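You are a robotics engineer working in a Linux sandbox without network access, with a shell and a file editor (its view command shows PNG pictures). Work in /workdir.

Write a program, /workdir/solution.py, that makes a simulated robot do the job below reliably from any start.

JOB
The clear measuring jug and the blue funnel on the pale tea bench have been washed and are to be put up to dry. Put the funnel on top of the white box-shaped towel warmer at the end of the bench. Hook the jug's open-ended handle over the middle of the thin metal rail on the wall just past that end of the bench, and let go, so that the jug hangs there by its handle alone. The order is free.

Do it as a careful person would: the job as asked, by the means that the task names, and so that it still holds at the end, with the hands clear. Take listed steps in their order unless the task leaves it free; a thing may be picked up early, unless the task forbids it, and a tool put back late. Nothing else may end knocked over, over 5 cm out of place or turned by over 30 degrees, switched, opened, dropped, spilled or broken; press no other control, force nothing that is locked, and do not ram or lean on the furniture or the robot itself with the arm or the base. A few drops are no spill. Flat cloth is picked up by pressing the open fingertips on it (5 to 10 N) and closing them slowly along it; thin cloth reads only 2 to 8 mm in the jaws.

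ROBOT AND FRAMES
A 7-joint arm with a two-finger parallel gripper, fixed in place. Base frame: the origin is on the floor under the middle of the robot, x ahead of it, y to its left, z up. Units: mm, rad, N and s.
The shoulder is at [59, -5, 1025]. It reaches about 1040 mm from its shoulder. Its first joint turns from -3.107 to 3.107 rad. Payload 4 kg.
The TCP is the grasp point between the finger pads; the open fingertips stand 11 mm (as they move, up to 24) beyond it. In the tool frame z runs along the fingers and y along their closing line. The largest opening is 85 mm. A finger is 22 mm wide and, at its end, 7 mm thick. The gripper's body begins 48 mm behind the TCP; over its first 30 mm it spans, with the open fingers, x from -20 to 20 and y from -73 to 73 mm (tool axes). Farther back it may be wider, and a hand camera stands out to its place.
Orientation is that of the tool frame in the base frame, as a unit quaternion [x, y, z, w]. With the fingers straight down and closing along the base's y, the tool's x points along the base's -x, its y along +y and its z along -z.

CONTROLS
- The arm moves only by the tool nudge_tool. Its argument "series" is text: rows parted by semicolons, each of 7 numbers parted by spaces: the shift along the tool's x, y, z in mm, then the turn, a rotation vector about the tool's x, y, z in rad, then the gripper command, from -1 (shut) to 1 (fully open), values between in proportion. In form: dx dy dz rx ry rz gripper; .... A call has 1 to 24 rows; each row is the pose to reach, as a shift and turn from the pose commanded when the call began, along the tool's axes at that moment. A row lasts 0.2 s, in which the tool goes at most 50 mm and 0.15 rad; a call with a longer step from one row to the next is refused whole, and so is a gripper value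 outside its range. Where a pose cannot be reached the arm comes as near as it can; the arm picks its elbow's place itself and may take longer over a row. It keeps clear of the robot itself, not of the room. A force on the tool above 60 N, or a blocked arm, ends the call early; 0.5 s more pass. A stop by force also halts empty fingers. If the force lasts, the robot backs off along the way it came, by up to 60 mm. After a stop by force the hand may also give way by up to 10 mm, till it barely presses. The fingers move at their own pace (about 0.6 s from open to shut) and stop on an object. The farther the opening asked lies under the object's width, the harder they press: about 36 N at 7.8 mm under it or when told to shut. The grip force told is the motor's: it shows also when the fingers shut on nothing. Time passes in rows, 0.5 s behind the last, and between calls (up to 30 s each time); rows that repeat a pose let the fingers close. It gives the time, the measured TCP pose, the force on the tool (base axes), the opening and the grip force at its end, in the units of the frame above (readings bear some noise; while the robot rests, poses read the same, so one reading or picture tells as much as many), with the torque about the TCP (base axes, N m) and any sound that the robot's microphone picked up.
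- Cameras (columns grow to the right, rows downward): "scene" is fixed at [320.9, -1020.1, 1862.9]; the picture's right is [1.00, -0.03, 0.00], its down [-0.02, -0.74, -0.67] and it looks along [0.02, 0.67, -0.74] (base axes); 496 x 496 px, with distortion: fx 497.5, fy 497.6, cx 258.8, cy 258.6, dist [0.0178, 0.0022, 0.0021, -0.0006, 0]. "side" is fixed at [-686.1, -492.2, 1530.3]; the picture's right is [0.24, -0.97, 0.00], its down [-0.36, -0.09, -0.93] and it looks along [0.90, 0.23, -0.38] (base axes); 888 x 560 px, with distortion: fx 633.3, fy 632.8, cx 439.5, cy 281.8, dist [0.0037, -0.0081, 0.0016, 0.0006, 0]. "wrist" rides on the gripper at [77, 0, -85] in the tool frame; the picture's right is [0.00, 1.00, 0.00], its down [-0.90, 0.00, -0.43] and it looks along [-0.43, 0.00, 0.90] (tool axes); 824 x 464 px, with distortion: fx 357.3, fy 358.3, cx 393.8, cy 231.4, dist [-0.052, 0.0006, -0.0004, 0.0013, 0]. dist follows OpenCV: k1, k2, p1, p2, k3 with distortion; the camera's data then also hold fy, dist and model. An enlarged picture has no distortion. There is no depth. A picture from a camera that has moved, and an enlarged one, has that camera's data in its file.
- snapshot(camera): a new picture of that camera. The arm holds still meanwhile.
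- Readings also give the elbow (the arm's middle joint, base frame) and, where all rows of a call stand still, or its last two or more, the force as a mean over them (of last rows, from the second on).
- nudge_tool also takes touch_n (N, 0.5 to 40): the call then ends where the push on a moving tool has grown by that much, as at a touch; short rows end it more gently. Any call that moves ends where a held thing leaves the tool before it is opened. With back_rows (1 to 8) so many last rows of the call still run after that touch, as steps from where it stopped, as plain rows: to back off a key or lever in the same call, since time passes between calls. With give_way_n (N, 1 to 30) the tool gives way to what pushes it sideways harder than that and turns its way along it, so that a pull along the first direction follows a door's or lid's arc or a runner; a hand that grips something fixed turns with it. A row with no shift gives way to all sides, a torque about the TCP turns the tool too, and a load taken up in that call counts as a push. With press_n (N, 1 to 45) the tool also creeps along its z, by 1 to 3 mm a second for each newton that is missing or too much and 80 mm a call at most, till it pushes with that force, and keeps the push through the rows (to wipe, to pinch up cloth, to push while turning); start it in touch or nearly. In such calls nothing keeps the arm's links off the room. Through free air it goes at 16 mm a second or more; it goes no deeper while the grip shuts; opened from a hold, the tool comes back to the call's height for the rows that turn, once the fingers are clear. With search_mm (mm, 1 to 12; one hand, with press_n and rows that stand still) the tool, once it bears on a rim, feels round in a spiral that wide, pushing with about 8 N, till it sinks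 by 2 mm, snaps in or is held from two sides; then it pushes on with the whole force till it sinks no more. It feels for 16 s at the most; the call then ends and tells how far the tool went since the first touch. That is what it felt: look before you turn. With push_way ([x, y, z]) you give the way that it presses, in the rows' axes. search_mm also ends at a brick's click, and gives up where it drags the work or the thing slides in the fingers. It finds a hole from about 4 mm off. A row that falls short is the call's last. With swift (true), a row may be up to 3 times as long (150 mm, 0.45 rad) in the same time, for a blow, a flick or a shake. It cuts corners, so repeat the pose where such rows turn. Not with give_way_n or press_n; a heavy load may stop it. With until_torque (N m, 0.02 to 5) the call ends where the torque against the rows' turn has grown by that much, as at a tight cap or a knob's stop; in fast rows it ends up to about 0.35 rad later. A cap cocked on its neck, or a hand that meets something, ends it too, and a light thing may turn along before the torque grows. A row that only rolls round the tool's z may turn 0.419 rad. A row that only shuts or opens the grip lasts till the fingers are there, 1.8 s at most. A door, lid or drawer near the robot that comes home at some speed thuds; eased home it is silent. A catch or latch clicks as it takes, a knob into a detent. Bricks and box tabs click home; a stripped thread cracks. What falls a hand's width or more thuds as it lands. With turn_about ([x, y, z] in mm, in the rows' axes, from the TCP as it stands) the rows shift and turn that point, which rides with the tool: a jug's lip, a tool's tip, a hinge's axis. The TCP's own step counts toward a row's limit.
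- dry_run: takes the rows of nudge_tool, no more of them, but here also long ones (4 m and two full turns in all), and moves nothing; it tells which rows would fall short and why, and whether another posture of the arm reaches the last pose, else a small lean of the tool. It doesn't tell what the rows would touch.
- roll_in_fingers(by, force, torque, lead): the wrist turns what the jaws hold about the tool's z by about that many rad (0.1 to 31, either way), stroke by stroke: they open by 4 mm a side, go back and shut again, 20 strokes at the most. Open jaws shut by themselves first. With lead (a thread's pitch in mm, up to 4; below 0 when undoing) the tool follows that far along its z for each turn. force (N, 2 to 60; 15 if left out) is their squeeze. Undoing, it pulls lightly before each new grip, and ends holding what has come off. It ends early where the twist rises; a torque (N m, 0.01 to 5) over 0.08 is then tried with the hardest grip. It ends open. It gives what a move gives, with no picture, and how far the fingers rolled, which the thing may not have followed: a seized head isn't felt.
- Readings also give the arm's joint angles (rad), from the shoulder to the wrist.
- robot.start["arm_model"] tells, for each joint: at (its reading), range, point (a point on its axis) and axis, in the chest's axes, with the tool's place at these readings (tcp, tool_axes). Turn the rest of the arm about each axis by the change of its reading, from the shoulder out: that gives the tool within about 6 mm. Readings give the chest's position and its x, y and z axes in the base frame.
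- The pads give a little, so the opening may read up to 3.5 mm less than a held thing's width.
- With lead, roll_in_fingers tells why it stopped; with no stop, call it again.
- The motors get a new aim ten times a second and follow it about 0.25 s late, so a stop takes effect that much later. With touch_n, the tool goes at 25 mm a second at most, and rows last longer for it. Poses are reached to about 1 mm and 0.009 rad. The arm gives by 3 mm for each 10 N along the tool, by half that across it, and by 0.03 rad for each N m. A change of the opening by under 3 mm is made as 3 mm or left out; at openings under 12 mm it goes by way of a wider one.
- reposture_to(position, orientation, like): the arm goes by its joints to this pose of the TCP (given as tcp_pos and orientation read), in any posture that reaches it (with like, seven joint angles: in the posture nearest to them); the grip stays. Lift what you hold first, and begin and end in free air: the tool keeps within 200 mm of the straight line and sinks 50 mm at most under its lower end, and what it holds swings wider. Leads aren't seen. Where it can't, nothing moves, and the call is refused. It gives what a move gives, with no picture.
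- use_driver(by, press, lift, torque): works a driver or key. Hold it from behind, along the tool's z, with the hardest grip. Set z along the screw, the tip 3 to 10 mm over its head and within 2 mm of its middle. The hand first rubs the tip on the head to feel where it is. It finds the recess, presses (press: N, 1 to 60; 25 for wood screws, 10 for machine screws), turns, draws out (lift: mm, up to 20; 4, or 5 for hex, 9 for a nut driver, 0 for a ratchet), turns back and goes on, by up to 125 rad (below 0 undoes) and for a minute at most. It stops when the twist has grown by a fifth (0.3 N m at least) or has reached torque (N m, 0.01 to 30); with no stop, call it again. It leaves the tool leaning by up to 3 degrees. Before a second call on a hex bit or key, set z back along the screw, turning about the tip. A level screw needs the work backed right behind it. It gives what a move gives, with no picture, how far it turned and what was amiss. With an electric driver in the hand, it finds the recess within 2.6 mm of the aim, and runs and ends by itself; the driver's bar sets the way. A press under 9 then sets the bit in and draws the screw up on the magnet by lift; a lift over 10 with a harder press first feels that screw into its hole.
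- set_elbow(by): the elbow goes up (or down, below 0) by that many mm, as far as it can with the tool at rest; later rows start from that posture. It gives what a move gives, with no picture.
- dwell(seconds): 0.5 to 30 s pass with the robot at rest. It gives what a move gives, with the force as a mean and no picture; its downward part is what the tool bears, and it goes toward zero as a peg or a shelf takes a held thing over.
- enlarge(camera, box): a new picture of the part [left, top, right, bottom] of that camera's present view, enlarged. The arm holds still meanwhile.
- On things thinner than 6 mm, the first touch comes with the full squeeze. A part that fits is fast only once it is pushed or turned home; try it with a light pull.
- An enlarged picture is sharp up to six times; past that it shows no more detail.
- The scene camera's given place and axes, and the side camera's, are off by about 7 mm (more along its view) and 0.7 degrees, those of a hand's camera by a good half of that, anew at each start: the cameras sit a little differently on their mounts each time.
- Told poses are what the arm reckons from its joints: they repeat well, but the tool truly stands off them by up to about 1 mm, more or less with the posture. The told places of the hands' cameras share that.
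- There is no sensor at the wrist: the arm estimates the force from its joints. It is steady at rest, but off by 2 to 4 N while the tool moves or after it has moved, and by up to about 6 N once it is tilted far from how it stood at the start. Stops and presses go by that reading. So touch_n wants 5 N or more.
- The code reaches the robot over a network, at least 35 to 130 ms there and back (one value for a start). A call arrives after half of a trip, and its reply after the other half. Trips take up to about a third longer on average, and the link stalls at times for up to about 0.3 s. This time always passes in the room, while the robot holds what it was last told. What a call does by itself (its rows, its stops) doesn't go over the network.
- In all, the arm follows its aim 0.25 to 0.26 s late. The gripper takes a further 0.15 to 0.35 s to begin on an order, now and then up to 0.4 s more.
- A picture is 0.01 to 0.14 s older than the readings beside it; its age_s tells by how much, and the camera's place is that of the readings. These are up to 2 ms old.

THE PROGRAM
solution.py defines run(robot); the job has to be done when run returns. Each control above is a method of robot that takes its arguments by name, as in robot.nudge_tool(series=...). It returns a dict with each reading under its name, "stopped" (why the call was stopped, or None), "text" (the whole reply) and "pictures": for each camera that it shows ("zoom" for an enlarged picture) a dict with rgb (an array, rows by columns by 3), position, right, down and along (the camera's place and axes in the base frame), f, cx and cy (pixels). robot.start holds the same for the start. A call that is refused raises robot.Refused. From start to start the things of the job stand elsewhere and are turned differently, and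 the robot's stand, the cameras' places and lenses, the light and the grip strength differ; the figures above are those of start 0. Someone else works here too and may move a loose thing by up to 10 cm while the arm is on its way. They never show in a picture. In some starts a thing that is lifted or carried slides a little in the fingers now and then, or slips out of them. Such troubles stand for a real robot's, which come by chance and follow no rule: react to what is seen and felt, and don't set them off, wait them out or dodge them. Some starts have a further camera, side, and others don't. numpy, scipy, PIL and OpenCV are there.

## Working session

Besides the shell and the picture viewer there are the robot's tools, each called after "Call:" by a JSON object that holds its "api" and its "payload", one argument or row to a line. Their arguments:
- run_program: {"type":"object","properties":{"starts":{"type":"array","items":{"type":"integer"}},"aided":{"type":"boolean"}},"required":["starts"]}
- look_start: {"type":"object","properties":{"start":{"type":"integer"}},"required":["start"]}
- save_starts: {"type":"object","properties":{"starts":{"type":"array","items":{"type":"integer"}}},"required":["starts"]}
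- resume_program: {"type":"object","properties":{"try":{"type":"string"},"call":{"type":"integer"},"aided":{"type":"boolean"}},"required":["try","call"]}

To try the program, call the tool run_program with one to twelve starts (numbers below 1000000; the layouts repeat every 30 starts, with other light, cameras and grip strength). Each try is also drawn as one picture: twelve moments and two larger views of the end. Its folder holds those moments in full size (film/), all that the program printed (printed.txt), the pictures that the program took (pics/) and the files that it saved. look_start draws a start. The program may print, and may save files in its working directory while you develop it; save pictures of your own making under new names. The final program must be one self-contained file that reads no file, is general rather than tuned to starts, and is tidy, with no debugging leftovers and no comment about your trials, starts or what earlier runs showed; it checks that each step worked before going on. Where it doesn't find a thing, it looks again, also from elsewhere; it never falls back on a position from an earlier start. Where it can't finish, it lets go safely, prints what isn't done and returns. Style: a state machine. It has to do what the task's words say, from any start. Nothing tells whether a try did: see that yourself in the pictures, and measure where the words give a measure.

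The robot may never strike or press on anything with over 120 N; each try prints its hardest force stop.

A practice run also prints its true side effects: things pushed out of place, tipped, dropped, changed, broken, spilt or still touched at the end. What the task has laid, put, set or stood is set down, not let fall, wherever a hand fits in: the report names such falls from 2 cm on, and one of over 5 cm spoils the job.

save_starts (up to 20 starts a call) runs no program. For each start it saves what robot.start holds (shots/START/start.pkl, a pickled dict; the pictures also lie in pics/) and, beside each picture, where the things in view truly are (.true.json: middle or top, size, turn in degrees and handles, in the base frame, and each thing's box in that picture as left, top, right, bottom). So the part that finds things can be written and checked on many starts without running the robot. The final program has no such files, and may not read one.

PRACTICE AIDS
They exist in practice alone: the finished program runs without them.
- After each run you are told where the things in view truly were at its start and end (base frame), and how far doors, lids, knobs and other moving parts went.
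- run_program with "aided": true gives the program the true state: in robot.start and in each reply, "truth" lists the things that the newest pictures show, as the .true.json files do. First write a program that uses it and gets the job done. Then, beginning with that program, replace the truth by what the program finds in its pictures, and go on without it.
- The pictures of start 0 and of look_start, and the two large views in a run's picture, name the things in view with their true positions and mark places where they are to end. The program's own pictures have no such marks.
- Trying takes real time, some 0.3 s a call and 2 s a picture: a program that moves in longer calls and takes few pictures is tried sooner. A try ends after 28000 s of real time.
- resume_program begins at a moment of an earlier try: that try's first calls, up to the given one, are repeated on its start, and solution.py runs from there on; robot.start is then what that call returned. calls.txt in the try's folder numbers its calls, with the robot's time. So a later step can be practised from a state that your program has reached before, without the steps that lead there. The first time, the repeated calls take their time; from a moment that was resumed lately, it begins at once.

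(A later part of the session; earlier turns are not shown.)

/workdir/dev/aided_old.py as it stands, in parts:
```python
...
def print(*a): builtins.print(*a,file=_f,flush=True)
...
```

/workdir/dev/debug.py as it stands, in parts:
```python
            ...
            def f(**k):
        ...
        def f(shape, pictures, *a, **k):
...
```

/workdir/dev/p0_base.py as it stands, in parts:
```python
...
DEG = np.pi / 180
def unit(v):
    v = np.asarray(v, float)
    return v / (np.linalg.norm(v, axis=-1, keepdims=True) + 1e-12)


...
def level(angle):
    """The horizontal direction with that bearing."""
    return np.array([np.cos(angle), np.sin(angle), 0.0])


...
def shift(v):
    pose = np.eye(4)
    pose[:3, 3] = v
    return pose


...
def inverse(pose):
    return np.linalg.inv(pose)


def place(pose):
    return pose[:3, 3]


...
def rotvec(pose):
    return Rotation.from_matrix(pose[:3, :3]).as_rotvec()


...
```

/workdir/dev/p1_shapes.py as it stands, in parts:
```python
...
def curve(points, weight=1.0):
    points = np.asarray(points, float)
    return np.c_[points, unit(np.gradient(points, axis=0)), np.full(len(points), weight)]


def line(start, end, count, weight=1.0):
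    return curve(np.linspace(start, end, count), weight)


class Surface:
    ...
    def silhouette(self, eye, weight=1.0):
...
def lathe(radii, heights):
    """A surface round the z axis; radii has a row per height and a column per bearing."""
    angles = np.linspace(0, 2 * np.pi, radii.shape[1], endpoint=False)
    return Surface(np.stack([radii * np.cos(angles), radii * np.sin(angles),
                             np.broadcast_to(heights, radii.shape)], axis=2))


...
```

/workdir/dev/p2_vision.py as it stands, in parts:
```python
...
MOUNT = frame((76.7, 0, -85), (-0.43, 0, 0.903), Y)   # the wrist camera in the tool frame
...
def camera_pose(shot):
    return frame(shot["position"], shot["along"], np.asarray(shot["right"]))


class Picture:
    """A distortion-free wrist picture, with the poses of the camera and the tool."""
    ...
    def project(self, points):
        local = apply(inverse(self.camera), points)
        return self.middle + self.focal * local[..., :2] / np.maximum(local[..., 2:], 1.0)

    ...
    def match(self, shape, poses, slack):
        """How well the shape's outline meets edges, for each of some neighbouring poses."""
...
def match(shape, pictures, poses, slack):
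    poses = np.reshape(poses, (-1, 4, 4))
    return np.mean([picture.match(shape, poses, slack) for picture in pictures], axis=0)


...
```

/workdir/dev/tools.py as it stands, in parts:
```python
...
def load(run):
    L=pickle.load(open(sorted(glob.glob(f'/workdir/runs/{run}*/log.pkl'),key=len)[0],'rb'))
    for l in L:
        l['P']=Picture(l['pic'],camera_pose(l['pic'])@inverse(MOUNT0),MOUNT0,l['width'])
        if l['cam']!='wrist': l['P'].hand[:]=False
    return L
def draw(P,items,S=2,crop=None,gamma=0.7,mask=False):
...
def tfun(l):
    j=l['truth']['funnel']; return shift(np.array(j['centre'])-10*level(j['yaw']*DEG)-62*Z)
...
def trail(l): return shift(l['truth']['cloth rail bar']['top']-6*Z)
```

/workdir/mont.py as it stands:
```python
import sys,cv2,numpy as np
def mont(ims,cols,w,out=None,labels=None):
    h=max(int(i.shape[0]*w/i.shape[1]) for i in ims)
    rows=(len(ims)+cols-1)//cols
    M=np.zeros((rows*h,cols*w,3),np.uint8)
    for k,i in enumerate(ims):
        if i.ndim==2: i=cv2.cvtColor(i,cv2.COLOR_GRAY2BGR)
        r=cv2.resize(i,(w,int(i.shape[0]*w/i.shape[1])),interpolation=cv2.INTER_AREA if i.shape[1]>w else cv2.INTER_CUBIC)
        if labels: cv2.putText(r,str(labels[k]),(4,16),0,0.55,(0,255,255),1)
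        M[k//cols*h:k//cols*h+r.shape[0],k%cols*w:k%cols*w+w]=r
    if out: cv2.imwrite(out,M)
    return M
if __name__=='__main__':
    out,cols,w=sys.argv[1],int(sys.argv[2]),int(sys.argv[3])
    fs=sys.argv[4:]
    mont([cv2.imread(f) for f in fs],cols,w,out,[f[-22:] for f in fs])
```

```bash
cd /workdir; cut -c1-190 runs/010_start0/dbg.txt; wc -l dev/p*.py
```

```text
STATE find_rail 0
    repos 9.8 [425.6, -5.2, 1158.3] [-0.03, -0.49, 0.02, 2.26, -0.09, 0.41, 0.11] w 85.3 F [2.3, 1.8, 1.9]  dq 0.03
    PIC 0 ('jug', [187.0, -419.0, 872.0], 137.0, 0) ('nel', [212.0, -642.0, 862.0], 134.0, 0)
    repos 13.2 [465.3, -5.0, 1264.8] [-0.06, -0.24, -0.02, 1.6, -0.03, 1.08, 0.04] w 85.3 F [-0.2, 0.3, -0.9]  dq 0.03
    PIC 1 ('jug', [187.0, -419.0, 872.0], 137.0, 0) ('nel', [212.0, -642.0, 862.0], 134.0, 0)
  FIT find_rail bar_shape search 0.33 [ 570.6    0.  1074. ] yaw -0.1 lean 0.0 in tool [-44.5  -6.3 213.7]  0.9s
  FIT find_rail rail_shape search 0.27 [ 571.9  148.4 1074. ] yaw -0.4 lean 0.0 in tool [ -43.3 -154.6  213.9] err [-2.1 -1.6 -3. ] 0.4s
    repos 17.9 [503.9, 148.7, 1201.5] [0.46, -0.07, -0.08, 1.66, 0.41, 0.95, -0.67] w 85.3 F [1.1, 1.0, -1.7]  dq 0.09
    PIC 2 ('jug', [187.0, -419.0, 872.0], 137.0, 0) ('nel', [212.0, -642.0, 862.0], 134.0, 0)
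    repos 20.7 [460.8, 318.2, 1198.9] [0.58, -0.1, -0.06, 1.84, -0.08, 0.5, -0.24] w 85.3 F [1.0, 0.5, 0.3]  dq 0.01
    repos 22.8 [445.0, 372.4, 1236.4] [0.72, -0.13, -0.04, 2.02, -0.37, 0.03, -0.0] w 85.3 F [-0.2, 1.1, -0.9]  dq 0.19
    repos 25.2 [461.0, 314.8, 1236.2] [0.78, -0.15, -0.08, 2.2, -0.92, -0.43, 0.48] w 85.3 F [1.7, 1.8, 1.9]  dq 0.07
    repos 27.6 [449.6, 148.5, 1150.5] [0.93, -0.18, -0.04, 2.38, -1.53, -0.89, 1.03] w 85.3 F [2.1, 2.2, 1.6]  dq 0.06
    PIC 3 ('jug', [187.0, -419.0, 872.0], 137.0, 0) ('nel', [212.0, -642.0, 862.0], 134.0, 0)
  FIT find_rail rail_shape search_near 0.28 [ 570.7  147.4 1074.2] yaw -0.3 lean 0.0 in tool [-31.9   0.4 139.2] err [-3.3 -2.6 -2.8] 0.8s
STATE find_warmer 27.6
    repos 30.8 [446.3, 9.3, 1286.9] [0.61, -0.44, -0.08, 2.34, -1.42, -0.93, 1.12] w 85.3 F [0.9, 3.0, 0.2]  dq 0.07
    repos 32.2 [351.4, -132.9, 1405.9] [0.43, -0.7, -0.04, 2.3, -1.31, -1.04, 1.2] w 85.3 F [-0.5, 2.8, 1.3]  dq 0.01
    repos 34.8 [454.1, -56.9, 1524.9] [0.03, -0.5, -0.04, 1.97, -0.96, -0.39, 0.86] w 85.3 F [0.8, 1.4, 1.1]  dq 0.05
    repos 37.2 [540.5, -80.7, 1522.1] [-0.26, -0.3, -0.01, 1.64, -0.65, 0.21, 0.6] w 85.3 F [0.8, 2.9, 0.2]  dq 0.02
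    repos 39.8 [529.0, -236.5, 1432.5] [-0.57, -0.11, 0.04, 1.3, -0.33, 0.84, 0.31] w 85.3 F [0.0, 0.7, 0.7]  dq 0.05
    repos 42.4 [337.8, -404.8, 1345.6] [-0.94, 0.09, 0.05, 0.97, -0.02, 1.46, 0.02] w 85.3 F [0.6, 1.4, -1.8]  dq 0.05
    PIC 4 ('jug', [187.0, -419.0, 872.0], 137.0, 0) ('nel', [212.0, -642.0, 862.0], 134.0, 0)
    repos 44.3 [137.9, -455.9, 1260.4] [-1.32, 0.07, 0.1, 1.19, -0.01, 1.44, 0.02] w 85.3 F [0.2, -0.3, 1.3]  dq 0.10
    PIC 5 ('jug', [187.0, -419.0, 872.0], 137.0, 0) ('nel', [212.0, -642.0, 862.0], 134.0, 0)
  FIT find_warmer warmer_shape search 0.43 [ 444.3 -557.7 1140.6] yaw 0.2 lean 0.0 in tool [  85.9 -284.   173.7] err [2.3 2.3 0.6] 1.8s
STATE next_thing 44.3
STATE locate 44.3
    nudge 47.4 [138.4, -456.0, 1260.4] [-1.32, 0.07, 0.1, 1.19, -0.01, 1.44, 0.02] w 85.3 F [0.0, -0.4, 1.4]  
    repos 49.1 [145.3, -395.7, 1249.4] [-1.26, -0.19, 0.01, 1.56, 0.14, 1.17, -0.24] w 85.3 F [1.4, 0.0, -0.8]  dq 0.01
    PIC 6 ('jug', [187.0, -419.0, 872.0], 137.0, 0) ('nel', [212.0, -642.0, 862.0], 134.0, 0)
    repos 52.8 [94.9, -377.6, 1154.6] [-1.6, -0.08, 0.14, 1.68, -0.34, 1.27, 0.74] w 85.3 F [-0.2, 0.3, -0.6]  dq 0.15
    repos 56.4 [33.8, -396.8, 1153.5] [-2.19, 0.04, 0.06, 1.8, -0.85, 1.38, 1.76] w 85.3 F [1.0, 0.2, -0.2]  dq 0.07
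    PIC 7 ('jug', [187.0, -419.0, 872.0], 137.0, 0) ('nel', [212.0, -642.0, 862.0], 134.0, 0)
  FIT locate jug_shape search 0.54 [ 200.2 -428.4  798.7] yaw 137.2 lean 0.0 in tool [-161.1  -84.1  348.4] handle err [2.  2.6 1.3] 2.2s
  FIT locate funnel_shape search 0.55 [ 222.6 -649.1  799.8] yaw 0.2 lean 0.0 in tool [-52.7  70.5 464.9] centre err [-3.7 -0.  -0.3] 0.1s
    repos 61.0 [105.4, -373.5, 1017.3] [-2.11, 0.19, 0.03, 2.17, -1.03, 1.13, 2.26] w 85.3 F [-0.3, 0.0, 0.3]  dq 0.03
    PIC 8 ('jug', [187.0, -419.0, 872.0], 137.0, 0) ('nel', [212.0, -642.0, 862.0], 134.0, 0)
    repos 65.2 [159.0, -358.1, 1034.1] [-1.56, -0.19, 0.03, 2.33, -0.76, 0.5, 1.13] w 85.3 F [0.2, -0.1, 1.6]  dq 0.03
    PIC 9 ('jug', [187.0, -419.0, 872.0], 137.0, 0) ('nel', [212.0, -642.0, 862.0], 134.0, 0)
  FIT locate jug_shape search_near 0.53 [ 198.7 -429.   799.4] yaw 137.3 lean 0.0 in tool [-91.    2.1 231. ] handle err [1.4 0.9 0.6] 1.1s
  FIT locate jug_shape search 0.53 [ 198.7 -429.   799.4] yaw 137.3 lean 0.0 in tool [-91.    2.1 231. ] handle err [1.4 1.  0.6] 0.3s
STATE approach 65.2
    nudge 68.4 [159.8, -358.2, 1034.0] [-1.56, -0.2, 0.01, 2.33, -0.75, 0.49, 1.11] w 42.8 F [-0.2, -1.0, -0.1]  
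    repos 79.5 [155.4, -475.5, 1049.7] [-1.36, 0.46, 0.08, 1.25, -0.09, 1.48, -2.44] w 42.8 F [0.3, 1.2, -1.8]  dq 0.08
    nudge 82.4 [157.9, -473.5, 988.6] [-1.37, 0.49, 0.06, 1.4, -0.09, 1.3, -2.44] w 42.8 F [0.9, 1.3, 0.5]  
    PIC 10 ('jug', [187.0, -419.0, 872.0], 137.0, 0) ('nel', [212.0, -642.0, 862.0], 134.0, 0)
  FIT approach jug_shape search_near 0.47 [ 198.  -428.9  799.6] yaw 138.1 lean 0.0 in tool [  1.2  46.4 192.4] handle err [ 0.7 -0.7  0.4] 0.7s
    nudge 86.5 [160.6, -470.1, 919.0] [-1.35, 0.55, 0.07, 1.54, -0.1, 1.1, -2.41] w 42.8 F [0.6, -0.8, -1.1]  
    PIC 11 ('jug', [187.0, -419.0, 872.0], 137.0, 0) ('nel', [212.0, -642.0, 862.0], 134.0, 0)
  FIT approach jug_shape search_near 0.35 [ 198.  -429.2  799.8] yaw 138.0 lean 0.0 in tool [ -0.3  46.8 123. ] handle err [ 1.  -0.9  0.2] 0.6s
    nudge 87.9 [161.9, -469.9, 920.5] [-1.35, 0.55, 0.07, 1.53, -0.1, 1.11, -2.41] w 42.8 F [0.9, -0.2, -1.0]  
STATE grip 87.9
    nudge 89.7 [161.8, -469.9, 920.6] [-1.35, 0.55, 0.07, 1.53, -0.1, 1.11, -2.41] w 5.2 F [0.5, -0.3, -0.5]  
    PIC 12 ('jug', [188.0, -418.0, 873.0], 137.0, 0) ('nel', [212.0, -642.0, 862.0], 134.0, 0)
  FIT grip jug_shape search_near 0.33 [ 198.5 -429.5  800.1] yaw 137.9 lean 0.6 in tool [ -0.3  46.  124.1] handle err [ 1.1 -1.4  0.4] 0.7s
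STATE lift 89.7
    nudge 91.7 [162.3, -469.4, 932.2] [-1.34, 0.53, 0.08, 1.52, -0.1, 1.13, -2.42] w 5.2 F [0.8, 0.5, -1.8]  
    nudge 94.2 [74.0, -419.6, 1043.2] [-1.49, 0.31, 0.12, 1.5, -0.08, 1.39, -2.26] w 5.2 F [0.7, -0.3, -1.8]  
    PIC 13 ('jug', [100.0, -369.0, 994.0], 137.0, 0) ('nel', [212.0, -642.0, 862.0], 134.0, 0)
  FIT lift jug_shape search_near 0.35 [ 111.1 -380.5  921.8] yaw 138.0 lean 1.0 in tool [ -0.8  45.9 124.2] handle err [ 1.1 -1.9  1. ] 0.6s
STATE carry_to_rail 94.2
    repos 97.0 [169.8, -252.7, 1105.9] [-1.29, -0.03, -0.02, 1.7, -0.09, 1.56, -2.08] w 4.8 F [0.9, 1.8, -1.7]  dq 0.11
    repos 100.4 [365.3, -99.2, 1129.2] [-0.72, 0.01, -0.48, 1.58, 0.08, 1.52, -1.44] w 4.8 F [0.0, -0.3, -0.9]  dq 0.47
    repos 104.9 [370.4, 205.1, 1165.2] [0.62, 0.03, -0.18, 1.48, 0.26, 1.5, -0.82] w 3.2 F [-0.2, 1.0, -3.3]  dq 0.18
STATE hook 104.9
    PIC 14 ('jug', [397.0, 145.0, 1120.0], -12.0, 15) ('nel', [212.0, -642.0, 862.0], 134.0, 0)
  FIT hook jug_shape search_near 0.28 [ 399.8  148.8 1046.4] yaw -9.8 lean 14.5 in tool [ -3.2  45.1 126.4] handle err [ 2.  -2.5  0.7] 0.7s
    nudge 109.8 [458.0, 203.6, 1181.0] [0.54, 0.18, -0.13, 1.27, 0.27, 1.51, -0.51] w 3.2 F [0.0, 1.8, -1.7]  
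    PIC 15 ('jug', [494.0, 147.0, 1139.0], -2.0, 16) ('nel', [212.0, -642.0, 862.0], 134.0, 0)
  FIT hook jug_shape search_near 0.30 [ 499.1  147.1 1064.7] yaw -0.8 lean 15.9 in tool [ -1.8  45.5 127.6] handle err [ 1.6 -2.1  0.1] 0.8s
    nudge 113.8 [477.3, 203.5, 1118.0] [0.49, 0.25, -0.12, 1.36, 0.23, 1.39, -0.48] w 3.2 F [0.4, 1.2, -1.6]  
    PIC 16 ('jug', [510.0, 147.0, 1074.0], -2.0, 12) ('nel', [212.0, -642.0, 862.0], 134.0, 0)
  FIT hook jug_shape search_near 0.32 [511.  147.1 999.3] yaw -2.6 lean 11.1 in tool [ -0.9  46.3 127.4] handle err [0.4 0.4 1.1] 0.7s
    nudge 117.7 [484.1, 201.1, 1053.7] [0.58, 0.14, -0.12, 1.82, 0.52, 0.87, -0.78] w 3.2 F [0.3, 0.2, -0.8]  
    nudge 120.1 [485.8, 200.5, 1038.9] [0.59, 0.16, -0.11, 1.86, 0.56, 0.83, -0.82] w 3.2 F [2.6, 0.1, 0.9] stopped in row 9: the force on the tool changed by as much as was aske 
    PIC 17 ('jug', [535.0, 146.0, 1005.0], 1.0, 29) ('nel', [212.0, -642.0, 862.0], 134.0, 0)
  FIT hook jug_shape search_near 0.29 [557.8 146.7 934.4] yaw 3.9 lean 29.3 in tool [ -0.4  45.7 129.6] handle err [ 1.  -4.  -0.8] 0.5s
    nudge 122.0 [489.4, 200.0, 1029.8] [0.65, 0.15, -0.09, 1.96, 0.76, 0.72, -1.05] w 3.2 F [5.2, -0.6, 1.9]  
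STATE let_go 122.0
    nudge 124.4 [489.8, 200.3, 1029.6] [0.65, 0.15, -0.09, 1.96, 0.76, 0.72, -1.05] w 42.8 F [-0.1, 0.3, 1.4]  
    nudge 126.9 [423.5, 207.8, 1117.8] [0.72, -0.03, -0.18, 1.85, 0.62, 1.03, -0.95] w 42.8 F [0.3, -1.0, -1.0]  
STATE check 126.9
    nudge 128.7 [423.1, 208.3, 1117.8] [0.72, -0.03, -0.18, 1.85, 0.62, 1.03, -0.95] w 85.3 F [-0.3, -0.4, -1.5]  
    repos 130.3 [503.0, 147.2, 1180.9] [0.56, -0.07, 0.01, 1.73, 0.44, 0.9, -0.72] w 85.3 F [1.3, 1.7, -0.7]  dq 0.01
    PIC 18 ('jug', [550.0, 146.0, 997.0], 2.0, 38) ('nel', [212.0, -642.0, 862.0], 134.0, 0)
    repos 132.5 [458.4, 310.8, 1169.7] [0.68, -0.09, 0.03, 1.91, -0.04, 0.44, -0.3] w 85.3 F [1.8, 0.2, 1.5]  dq 0.02
    repos 134.6 [442.2, 366.2, 1199.3] [0.73, -0.11, -0.04, 2.08, -0.26, -0.01, -0.14] w 85.3 F [1.1, 2.1, 0.7]  dq 0.24
    repos 137.0 [456.8, 314.3, 1203.5] [0.77, -0.13, -0.09, 2.26, -0.83, -0.45, 0.35] w 85.3 F [1.5, 3.2, 1.1]  dq 0.08
    repos 139.5 [448.7, 147.4, 1130.1] [0.89, -0.14, -0.08, 2.43, -1.45, -0.9, 0.9] w 85.3 F [0.0, 2.4, -0.5]  dq 0.10
    PIC 19 ('jug', [550.0, 146.0, 997.0], 2.0, 38) ('nel', [212.0, -642.0, 862.0], 134.0, 0)
  FIT check jug_shape search_near 0.35 [584.1 149.  928.5] yaw 2.3 lean 38.3 in tool [-145.5   -1.5  194.6] handle err [ 1.2 -1.3  2.1] 1.4s
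STATE next_thing 139.5
STATE locate 139.5
    nudge 142.1 [448.8, 147.6, 1130.2] [0.89, -0.14, -0.08, 2.43, -1.45, -0.9, 0.9] w 85.3 F [0.0, 2.4, -0.4]  
    repos 144.4 [550.9, 108.3, 1207.6] [0.33, -0.15, -0.07, 2.21, -1.05, -0.37, 0.62] w 85.3 F [1.8, 1.2, 1.6]  dq 0.02
    repos 146.6 [580.7, -48.7, 1247.4] [-0.14, -0.17, 0.0, 2.0, -0.64, 0.13, 0.32] w 85.3 F [0.4, 2.4, 2.3]  dq 0.05
    repos 148.8 [456.6, -273.9, 1241.2] [-0.68, -0.18, 0.02, 1.78, -0.24, 0.65, 0.04] w 85.3 F [-0.8, 1.4, -0.5]  dq 0.02
    repos 151.0 [144.7, -395.5, 1248.5] [-1.23, -0.19, 0.03, 1.56, 0.15, 1.17, -0.24] w 85.3 F [-1.7, -0.4, -0.6]  dq 0.04
    PIC 20 ('jug', [550.0, 146.0, 997.0], 2.0, 38) ('nel', [212.0, -642.0, 862.0], 134.0, 0)
    repos 154.7 [94.7, -377.4, 1153.8] [-1.67, -0.08, 0.08, 1.68, -0.34, 1.27, 0.75] w 85.3 F [0.5, 0.5, 1.0]  dq 0.07
    repos 158.3 [33.3, -397.4, 1153.5] [-2.15, 0.04, 0.11, 1.8, -0.86, 1.38, 1.76] w 85.3 F [-0.8, 0.2, 0.5]  dq 0.11
    PIC 21 ('jug', [550.0, 146.0, 997.0], 2.0, 38) ('nel', [212.0, -642.0, 862.0], 134.0, 0)
  FIT locate funnel_shape search 0.55 [ 222.8 -649.4  799.4] yaw 0.2 lean 0.0 in tool [-54.5  69.3 465.6] centre err [-3.9  0.2  0.1] 1.0s
    repos 161.5 [127.7, -594.7, 1017.7] [-1.87, 0.57, -0.02, 1.55, -1.02, 1.06, 1.89] w 85.3 F [-1.3, 2.1, 1.0]  dq 0.02
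    PIC 22 ('jug', [550.0, 146.0, 997.0], 2.0, 38) ('nel', [212.0, -642.0, 862.0], 134.0, 0)
    repos 165.0 [182.2, -579.3, 1034.7] [-1.5, 0.32, 0.03, 1.76, -0.68, 0.51, 0.99] w 85.3 F [-0.8, -0.9, -0.7]  dq 0.03
    PIC 23 ('jug', [550.0, 146.0, 997.0], 2.0, 38) ('nel', [212.0, -642.0, 862.0], 134.0, 0)
  FIT locate funnel_shape search_near 0.63 [ 220.3 -648.2  802.8] yaw 0.2 lean 0.0 in tool [-90.9   1.4 227.4] centre err [-1.4 -1.  -3.3] 1.0s
STATE approach 165.0
    nudge 167.6 [182.1, -579.4, 1034.7] [-1.5, 0.32, 0.03, 1.76, -0.68, 0.51, 0.99] w 45.2 F [-1.0, -0.9, -0.6]  
    repos 171.4 [123.3, -630.8, 989.4] [-1.87, 0.86, -0.02, 1.07, -0.87, 1.41, 1.92] w 45.2 F [0.1, -0.1, -1.0]  dq 0.02
    nudge 174.4 [170.0, -639.5, 949.4] [-1.79, 0.9, -0.04, 1.12, -0.88, 1.3, 1.93] w 45.2 F [-0.2, 0.1, 2.0]  
    PIC 24 ('jug', [550.0, 146.0, 997.0], 2.0, 38) ('nel', [212.0, -642.0, 862.0], 134.0, 0)
  FIT approach funnel_shape search_near 0.43 [ 219.8 -648.3  802.1] yaw 0.2 lean 0.0 in tool [-80.3   0.9 133.5] centre err [-0.9 -0.9 -2.6] 0.4s
    nudge 178.2 [220.4, -648.6, 905.2] [-1.72, 0.96, -0.06, 1.16, -0.92, 1.16, 1.96] w 45.2 F [-0.7, 0.9, -0.7]  
    PIC 25 ('jug', [550.0, 146.0, 997.0], 2.0, 38) ('nel', [212.0, -642.0, 862.0], 134.0, 0)
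  FIT approach funnel_shape search_near 0.38 [ 219.2 -650.4  805.1] yaw 0.2 lean 0.0 in tool [-77.5   1.6  63.2] centre err [-0.2  1.2 -5.6] 0.6s
    nudge 179.5 [220.7, -650.6, 908.8] [-1.72, 0.96, -0.06, 1.15, -0.92, 1.17, 1.95] w 45.2 F [0.6, -0.2, 0.7]  
STATE grip 179.5
    nudge 181.1 [220.6, -650.7, 908.0] [-1.72, 0.96, -0.06, 1.15, -0.92, 1.17, 1.95] w 16.8 F [1.1, 0.0, 0.5]  
    PIC 26 ('jug', [550.0, 146.0, 997.0], 2.0, 38) ('nel', [212.0, -643.0, 863.0], 134.0, 0)
  FIT grip funnel_shape search_near 0.46 [ 244.1 -654.5  792.3] yaw 0.1 lean 10.4 in tool [-74.   -0.8  92.1] centre err [-12.    2.2  11.6] 0.6s
STATE lift 181.1
    nudge 182.9 [220.8, -650.4, 919.8] [-1.72, 0.94, -0.06, 1.14, -0.91, 1.18, 1.93] w 16.8 F [1.3, 1.5, -0.4]  
    nudge 185.4 [120.8, -650.1, 1030.2] [-1.86, 0.88, -0.03, 0.89, -0.84, 1.51, 1.78] w 16.8 F [1.4, 1.5, -1.2]  
    PIC 27 ('jug', [550.0, 146.0, 997.0], 2.0, 38) ('nel', [112.0, -643.0, 985.0], 134.0, 0)
  FIT lift funnel_shape search_near 0.26 [ 120.1 -650.4  926.3] yaw 0.0 lean 0.9 in tool [-80.6  -0.2  65.9] centre err [-0.3  0.6 -3.8] 0.6s
STATE carry_to_warmer 185.4
    repos 190.3 [198.3, -649.8, 1306.2] [-1.49, 0.44, 0.02, 0.71, -0.32, 1.31, 0.78] w 16.8 F [1.1, 0.6, -0.2]  dq 0.04
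    repos 193.3 [446.4, -559.2, 1294.8] [-0.93, 0.34, 0.06, 1.0, -0.05, 0.95, 0.05] w 16.8 F [-0.3, 0.6, -0.6]  dq 0.06
STATE set_down 193.3
    PIC 28 ('jug', [550.0, 146.0, 997.0], 2.0, 38) ('nel', [445.0, -548.0, 1250.0], 86.0, 1)
  FIT set_down funnel_shape search_near 0.33 [ 444.6 -558.7 1186.2] yaw -44.5 lean 2.8 in tool [-84.2  -0.3  69.3] centre err [ 2.2 -0.6  1.3] 0.6s
    nudge 195.7 [449.2, -563.8, 1267.0] [-0.97, 0.37, 0.01, 1.0, -0.03, 0.96, 0.04] w 16.8 F [1.9, -0.1, 0.1]  
    nudge 198.7 [448.9, -563.3, 1247.9] [-0.97, 0.36, 0.01, 1.09, -0.03, 0.88, 0.04] w 11.6 F [-0.3, 1.1, -1.4] stopped in row 12: the force on the tool changed by as much as was ask 
    PIC 29 ('jug', [550.0, 146.0, 997.0], 2.0, 38) ('nel', [437.0, -535.0, 1203.0], 80.0, 0)
  FIT set_down funnel_shape search_near 0.36 [ 425.7 -544.2 1133.2] yaw -44.5 lean 4.4 in tool [-104.5    7.2   56.6] centre err [3.5 2.4 7.8] 0.5s
STATE let_go 198.7
    nudge 201.1 [449.1, -563.5, 1247.9] [-0.97, 0.36, 0.01, 1.08, -0.03, 0.89, 0.04] w 45.2 F [0.0, 0.5, -0.5]  
    nudge 203.7 [403.2, -498.4, 1323.0] [-0.96, 0.2, 0.02, 1.05, -0.02, 1.08, 0.04] w 45.2 F [0.2, -0.4, -0.4]  
STATE check 203.7
    nudge 205.4 [403.0, -498.6, 1323.5] [-0.96, 0.2, 0.02, 1.05, -0.03, 1.08, 0.04] w 85.3 F [0.6, 0.1, 0.1]  
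    repos 208.3 [370.7, -452.9, 1282.1] [-0.96, -0.11, 0.02, 1.78, -0.07, 0.33, 0.07] w 85.3 F [-0.3, 0.7, 0.0]  dq 0.02
    PIC 30 ('jug', [550.0, 146.0, 997.0], 2.0, 38) ('nel', [437.0, -534.0, 1202.0], 80.0, 0)
    repos 211.5 [396.3, -411.2, 1212.3] [-0.82, -0.02, -0.14, 1.73, 0.59, 0.66, -0.73] w 85.3 F [-0.6, 0.8, 0.8]  dq 0.15
    repos 214.6 [418.7, -408.9, 1285.0] [-0.42, 0.05, -0.04, 1.7, 1.28, 0.99, -1.56] w 85.3 F [-1.2, 0.9, -0.2]  dq 0.04
    PIC 31 ('jug', [550.0, 146.0, 997.0], 2.0, 38) ('nel', [437.0, -534.0, 1202.0], 80.0, 0)
  FIT check funnel_shape search_near 0.40 [ 437.  -545.8 1130.1] yaw 0.2 lean 0.0 in tool [-100.1    6.1  181.6] centre err [-1.7  2.   9.4] 1.0s
STATE next_thing 214.6
   98 dev/p0_base.py
  178 dev/p1_shapes.py
  111 dev/p2_vision.py
   65 dev/p3_find.py
  218 dev/p4_arm.py
   62 dev/p5_things.py
  329 dev/p6_job.py
 1061 total
```

View /workdir/runs/010_start0/film.png

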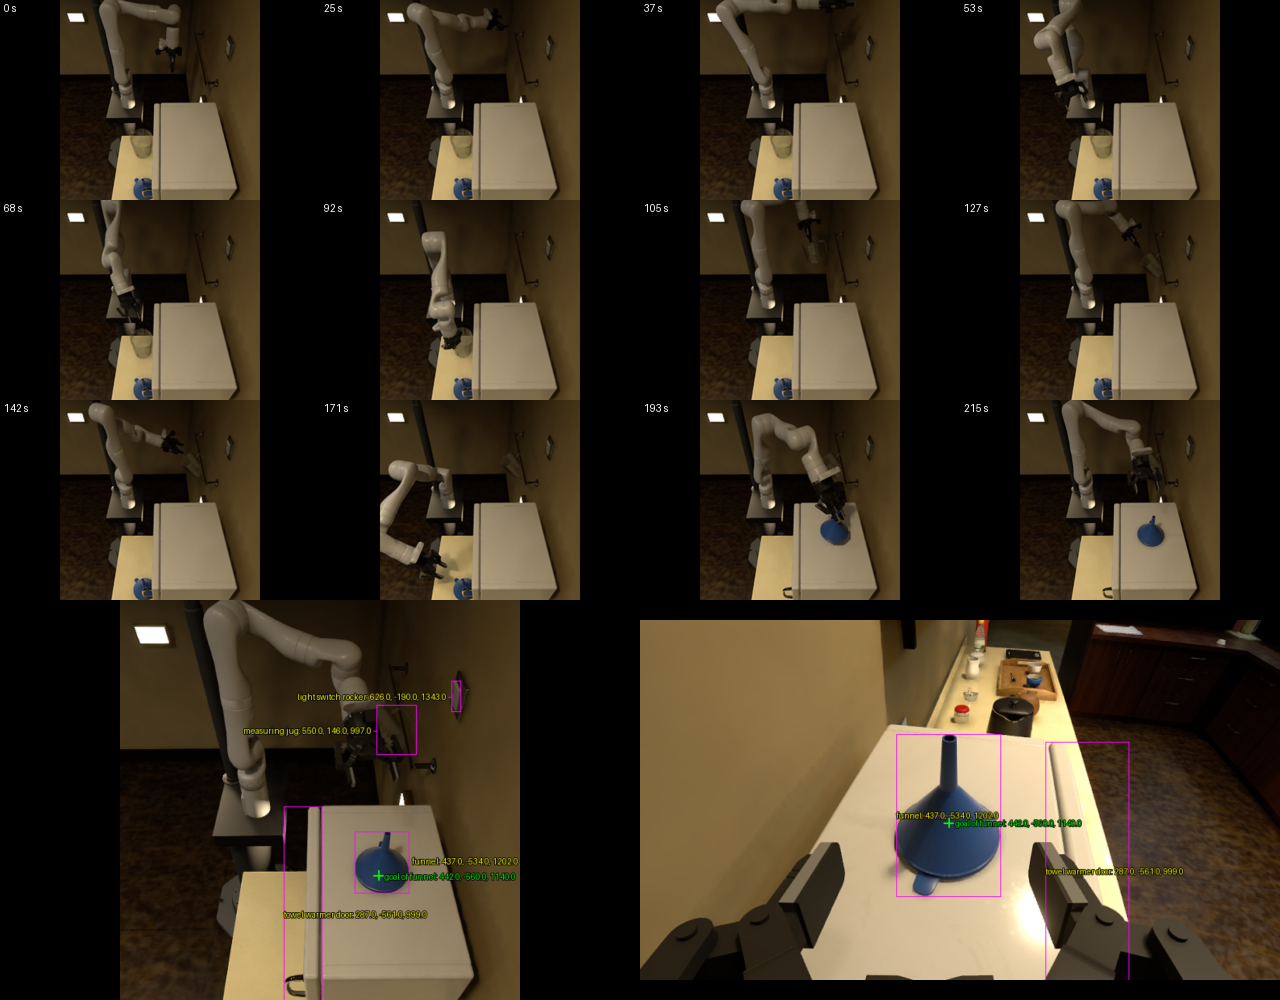

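```bash
cd /workdir/dev; cat >> tools.py <<'EOF'
def load2(run):
    L=pickle.load(open(f'/workdir/runs/{run}/log.pkl','rb'))
    for l in L: l['P']=Picture(l['pic'],camera_pose(l['pic'])@inverse(MOUNT),l['mount'],l['width'])
    return L
def show(run,idx,cols=3,w=640):
    L=load2(run)
    mont([draw(L[i]['P'],[(globals()[n],p) for n,p,s in L[i]['fits'][-2:]],1) for i in idx],cols,w,'/workdir/pics/m1.png',['%d %s %s'%(i,L[i]['tag'],[round(f[2],2) for f in L[i]['fits']]) for i in idx])
if __name__=='__main__': show(sys.argv[1],[int(a) for a in sys.argv[2:]])
EOF
python tools.py 010_start0 22 23 24 25 26 27 28 29 31; python - <<'EOF'
from tools import *
L=load2('010_start0')
for i in(17,18): print(L[i]['truth']['measuring jug'])
m=inverse(MOUNT)@L[0]['mount']; print(place(m),rotvec(m)/DEG)
EOF
```

```text
{'name': 'measuring jug', 'centre': [535.0, 146.0, 1005.0], 'size': [173.0, 120.0, 145.0], 'yaw': 1.0, 'tilt': 29, 'foot_top_z': [899.0, 1111.0], 'handles': [[602.0, 147.0, 1050.0]]}
{'name': 'measuring jug', 'centre': [550.0, 146.0, 997.0], 'size': [173.0, 120.0, 145.0], 'yaw': 2.0, 'tilt': 38, 'foot_top_z': [886.0, 1108.0], 'handles': [[608.0, 148.0, 1052.0]]}
[ 4.5   1.59 -4.86] [0.15 0.   0.05]
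```

View /workdir/pics/m1.png

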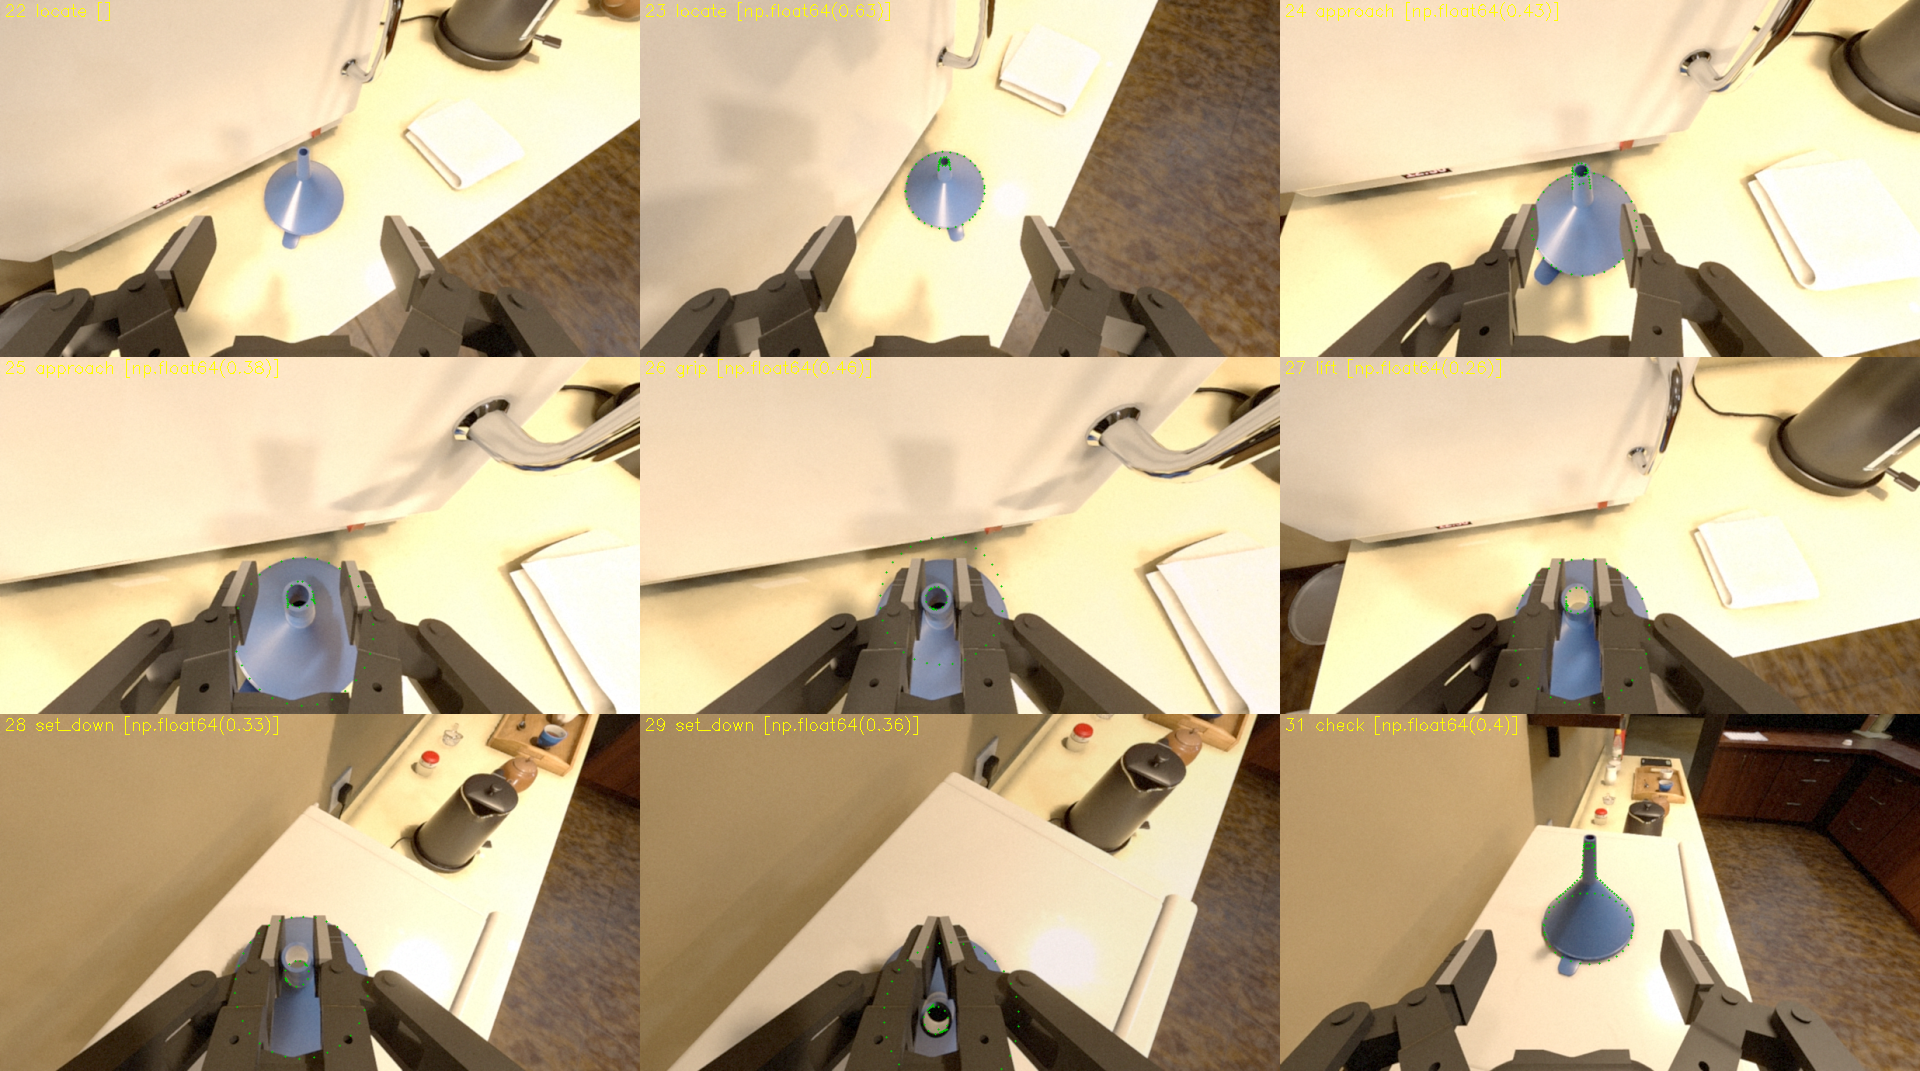

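```bash
cd /workdir/dev; cat > t9.py <<'EOF'
from tools import *
L=load2('010_start0')
ims=[]
for i in(22,23,24,25,30,31):
    ims.append(cv2.resize(draw(L[i]['P'],[(funnel_shape,tfun(L[i]))],4,crop='auto'),(660,660)))
mont(ims,3,660,'/workdir/pics/m1.png')
EOF
python t9.py
```

```text
(no output)
```

View /workdir/pics/m1.png

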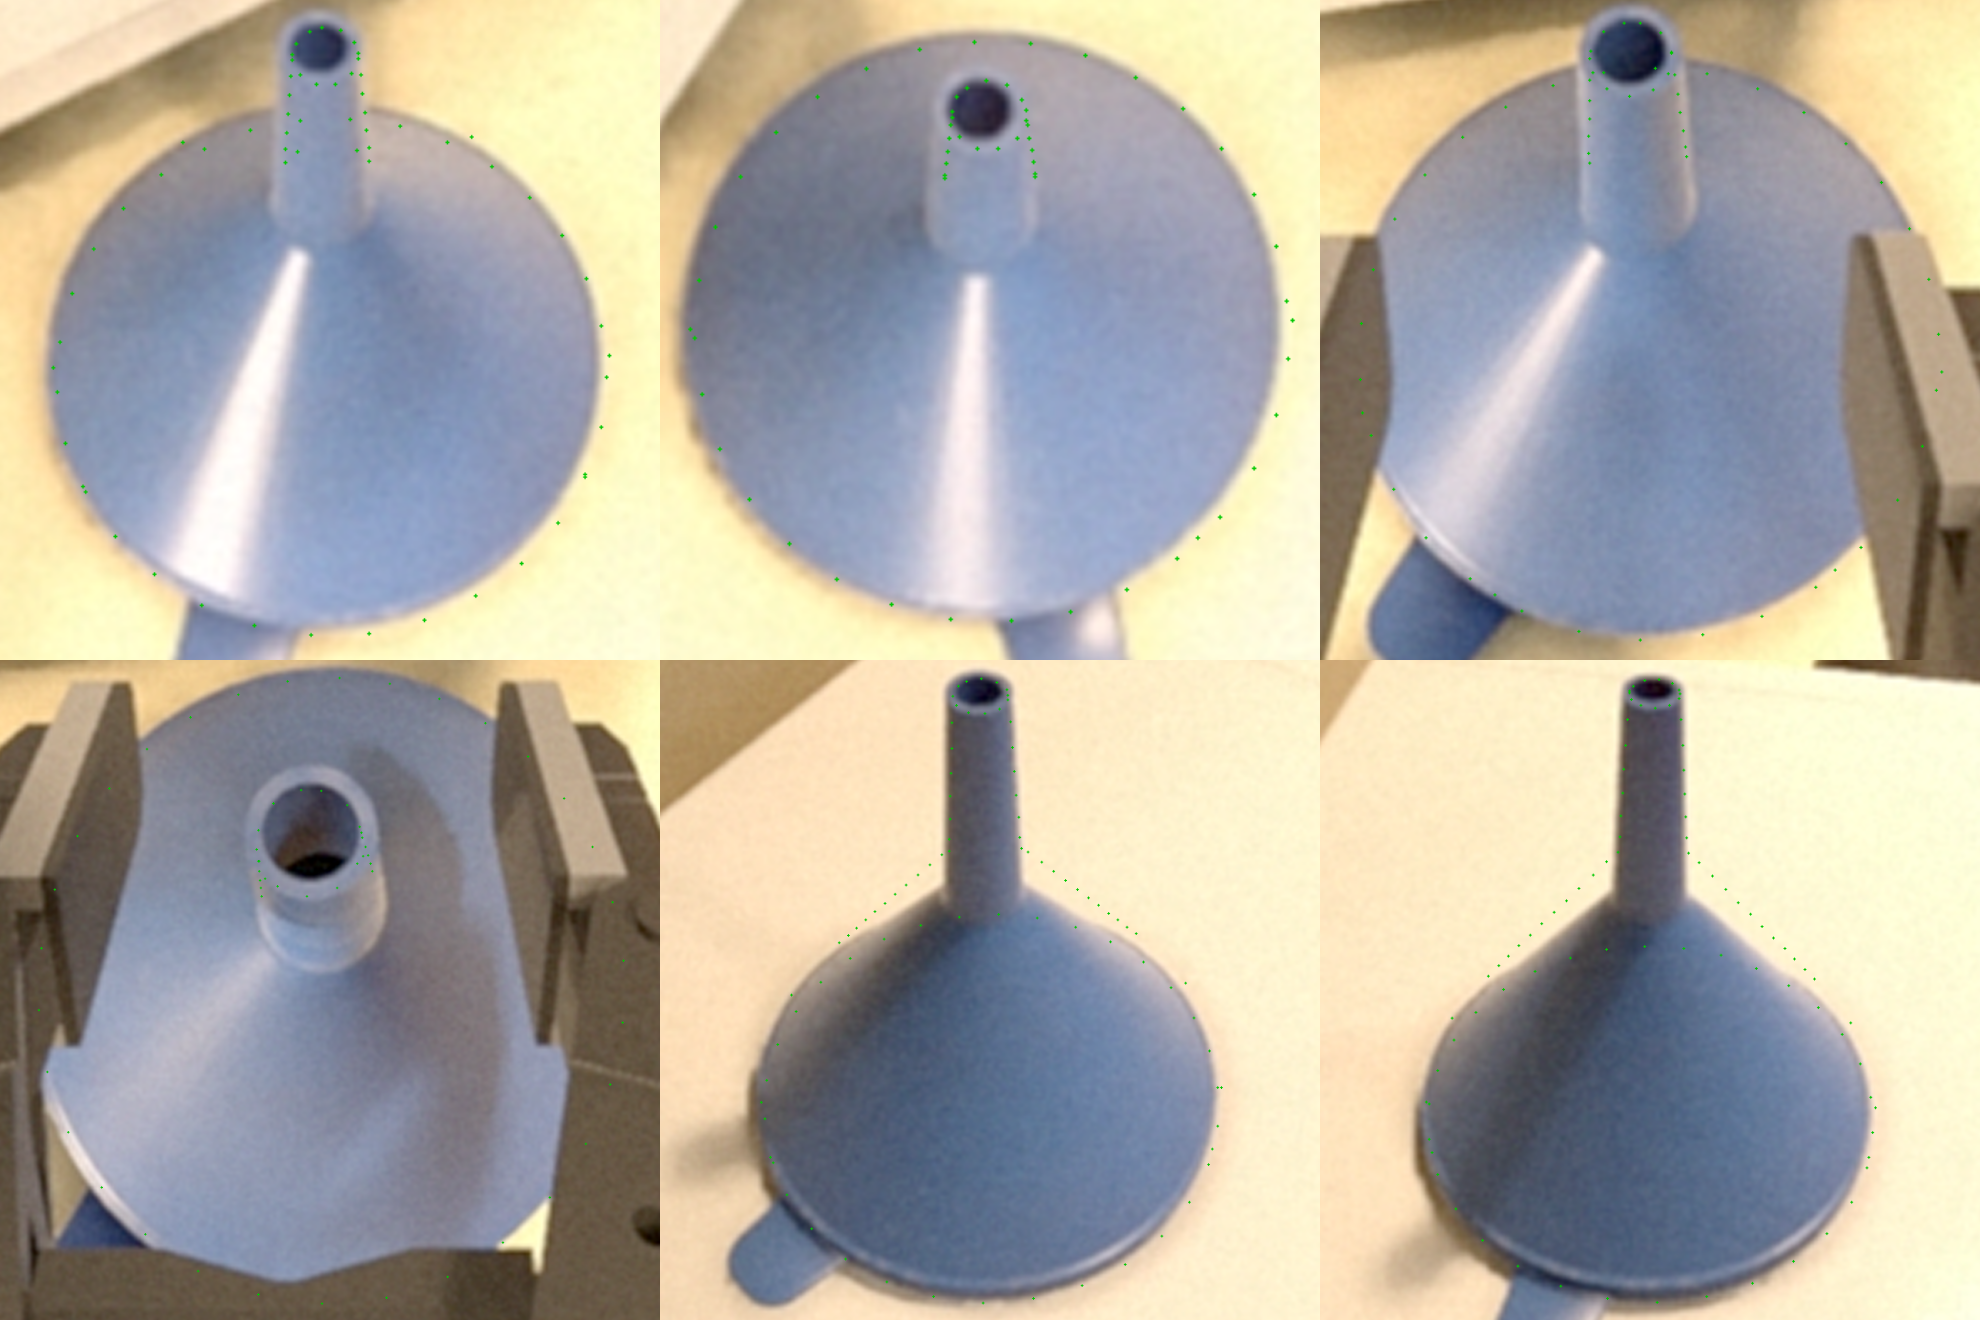

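```bash
cd /workdir/dev; cat > t9.py <<'EOF'
from tools import *
from scipy.optimize import differential_evolution
L=load2('010_start0')
def mk(p):
    R,hb,zj,rj,rt=p
    z=np.r_[np.linspace(hb+3,zj-3,9),np.linspace(zj+3,125,10)][:,None]
    B=lathe(np.repeat(np.interp(z,(hb,zj,125),(R-1,rj,rt)),32,axis=1),z)
    ring=np.array([level(a) for a in np.arange(32)*np.pi/16])
    rims=np.vstack([curve(ring*R+2*Z),curve(B.points[-1,::3])])
    return lambda eye:np.vstack([rims,B.silhouette(eye)])
def f(v):
    s=mk(v[:5])
    return -(match(s,[L[i]['P'] for i in(30,31)],tfun(L[30])@shift([v[5],v[6],0]),1)[0]+match(s,[L[i]['P'] for i in(22,23,24,25)],tfun(L[22])@shift([v[7],v[8],0]),1)[0])/2
r=differential_evolution(f,[(56,59),(0,8),(62,85),(6,10),(4.5,7.5)]+[(-3,3)]*4,maxiter=60,popsize=10,seed=0,polish=False); print(r.x,r.fun)
EOF
python t9.py
```

```text
[58.93  2.96 70.66  8.6   4.73  1.8  -1.5   2.05  0.67] -0.577272317548756
```

```bash
cd /workdir/dev; cat > t9.py <<'EOF'
from tools import *
L=load2('010_start0')
R=L[3]['fits'][-1][1]
def sh(r):
    def f(eye):
        a=unit(np.cross(Y,eye))*r
        return np.vstack([line(a*o-300*Y,a*o+300*Y,150) for o in(-1,1)])
    return f
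ims=[]
for i in(2,3,15,16,17):
    P=L[i]['P']; v=int(P.project(place(R))[1])
    ims.append(draw(P,[(sh(6),R),(sh(6),trail(L[0]))],4,crop=(200,max(0,v-40),660,v+40)))
cv2.imwrite('/workdir/pics/m1.png',np.vstack(ims))
EOF
python t9.py
```

```text
(no output)
```

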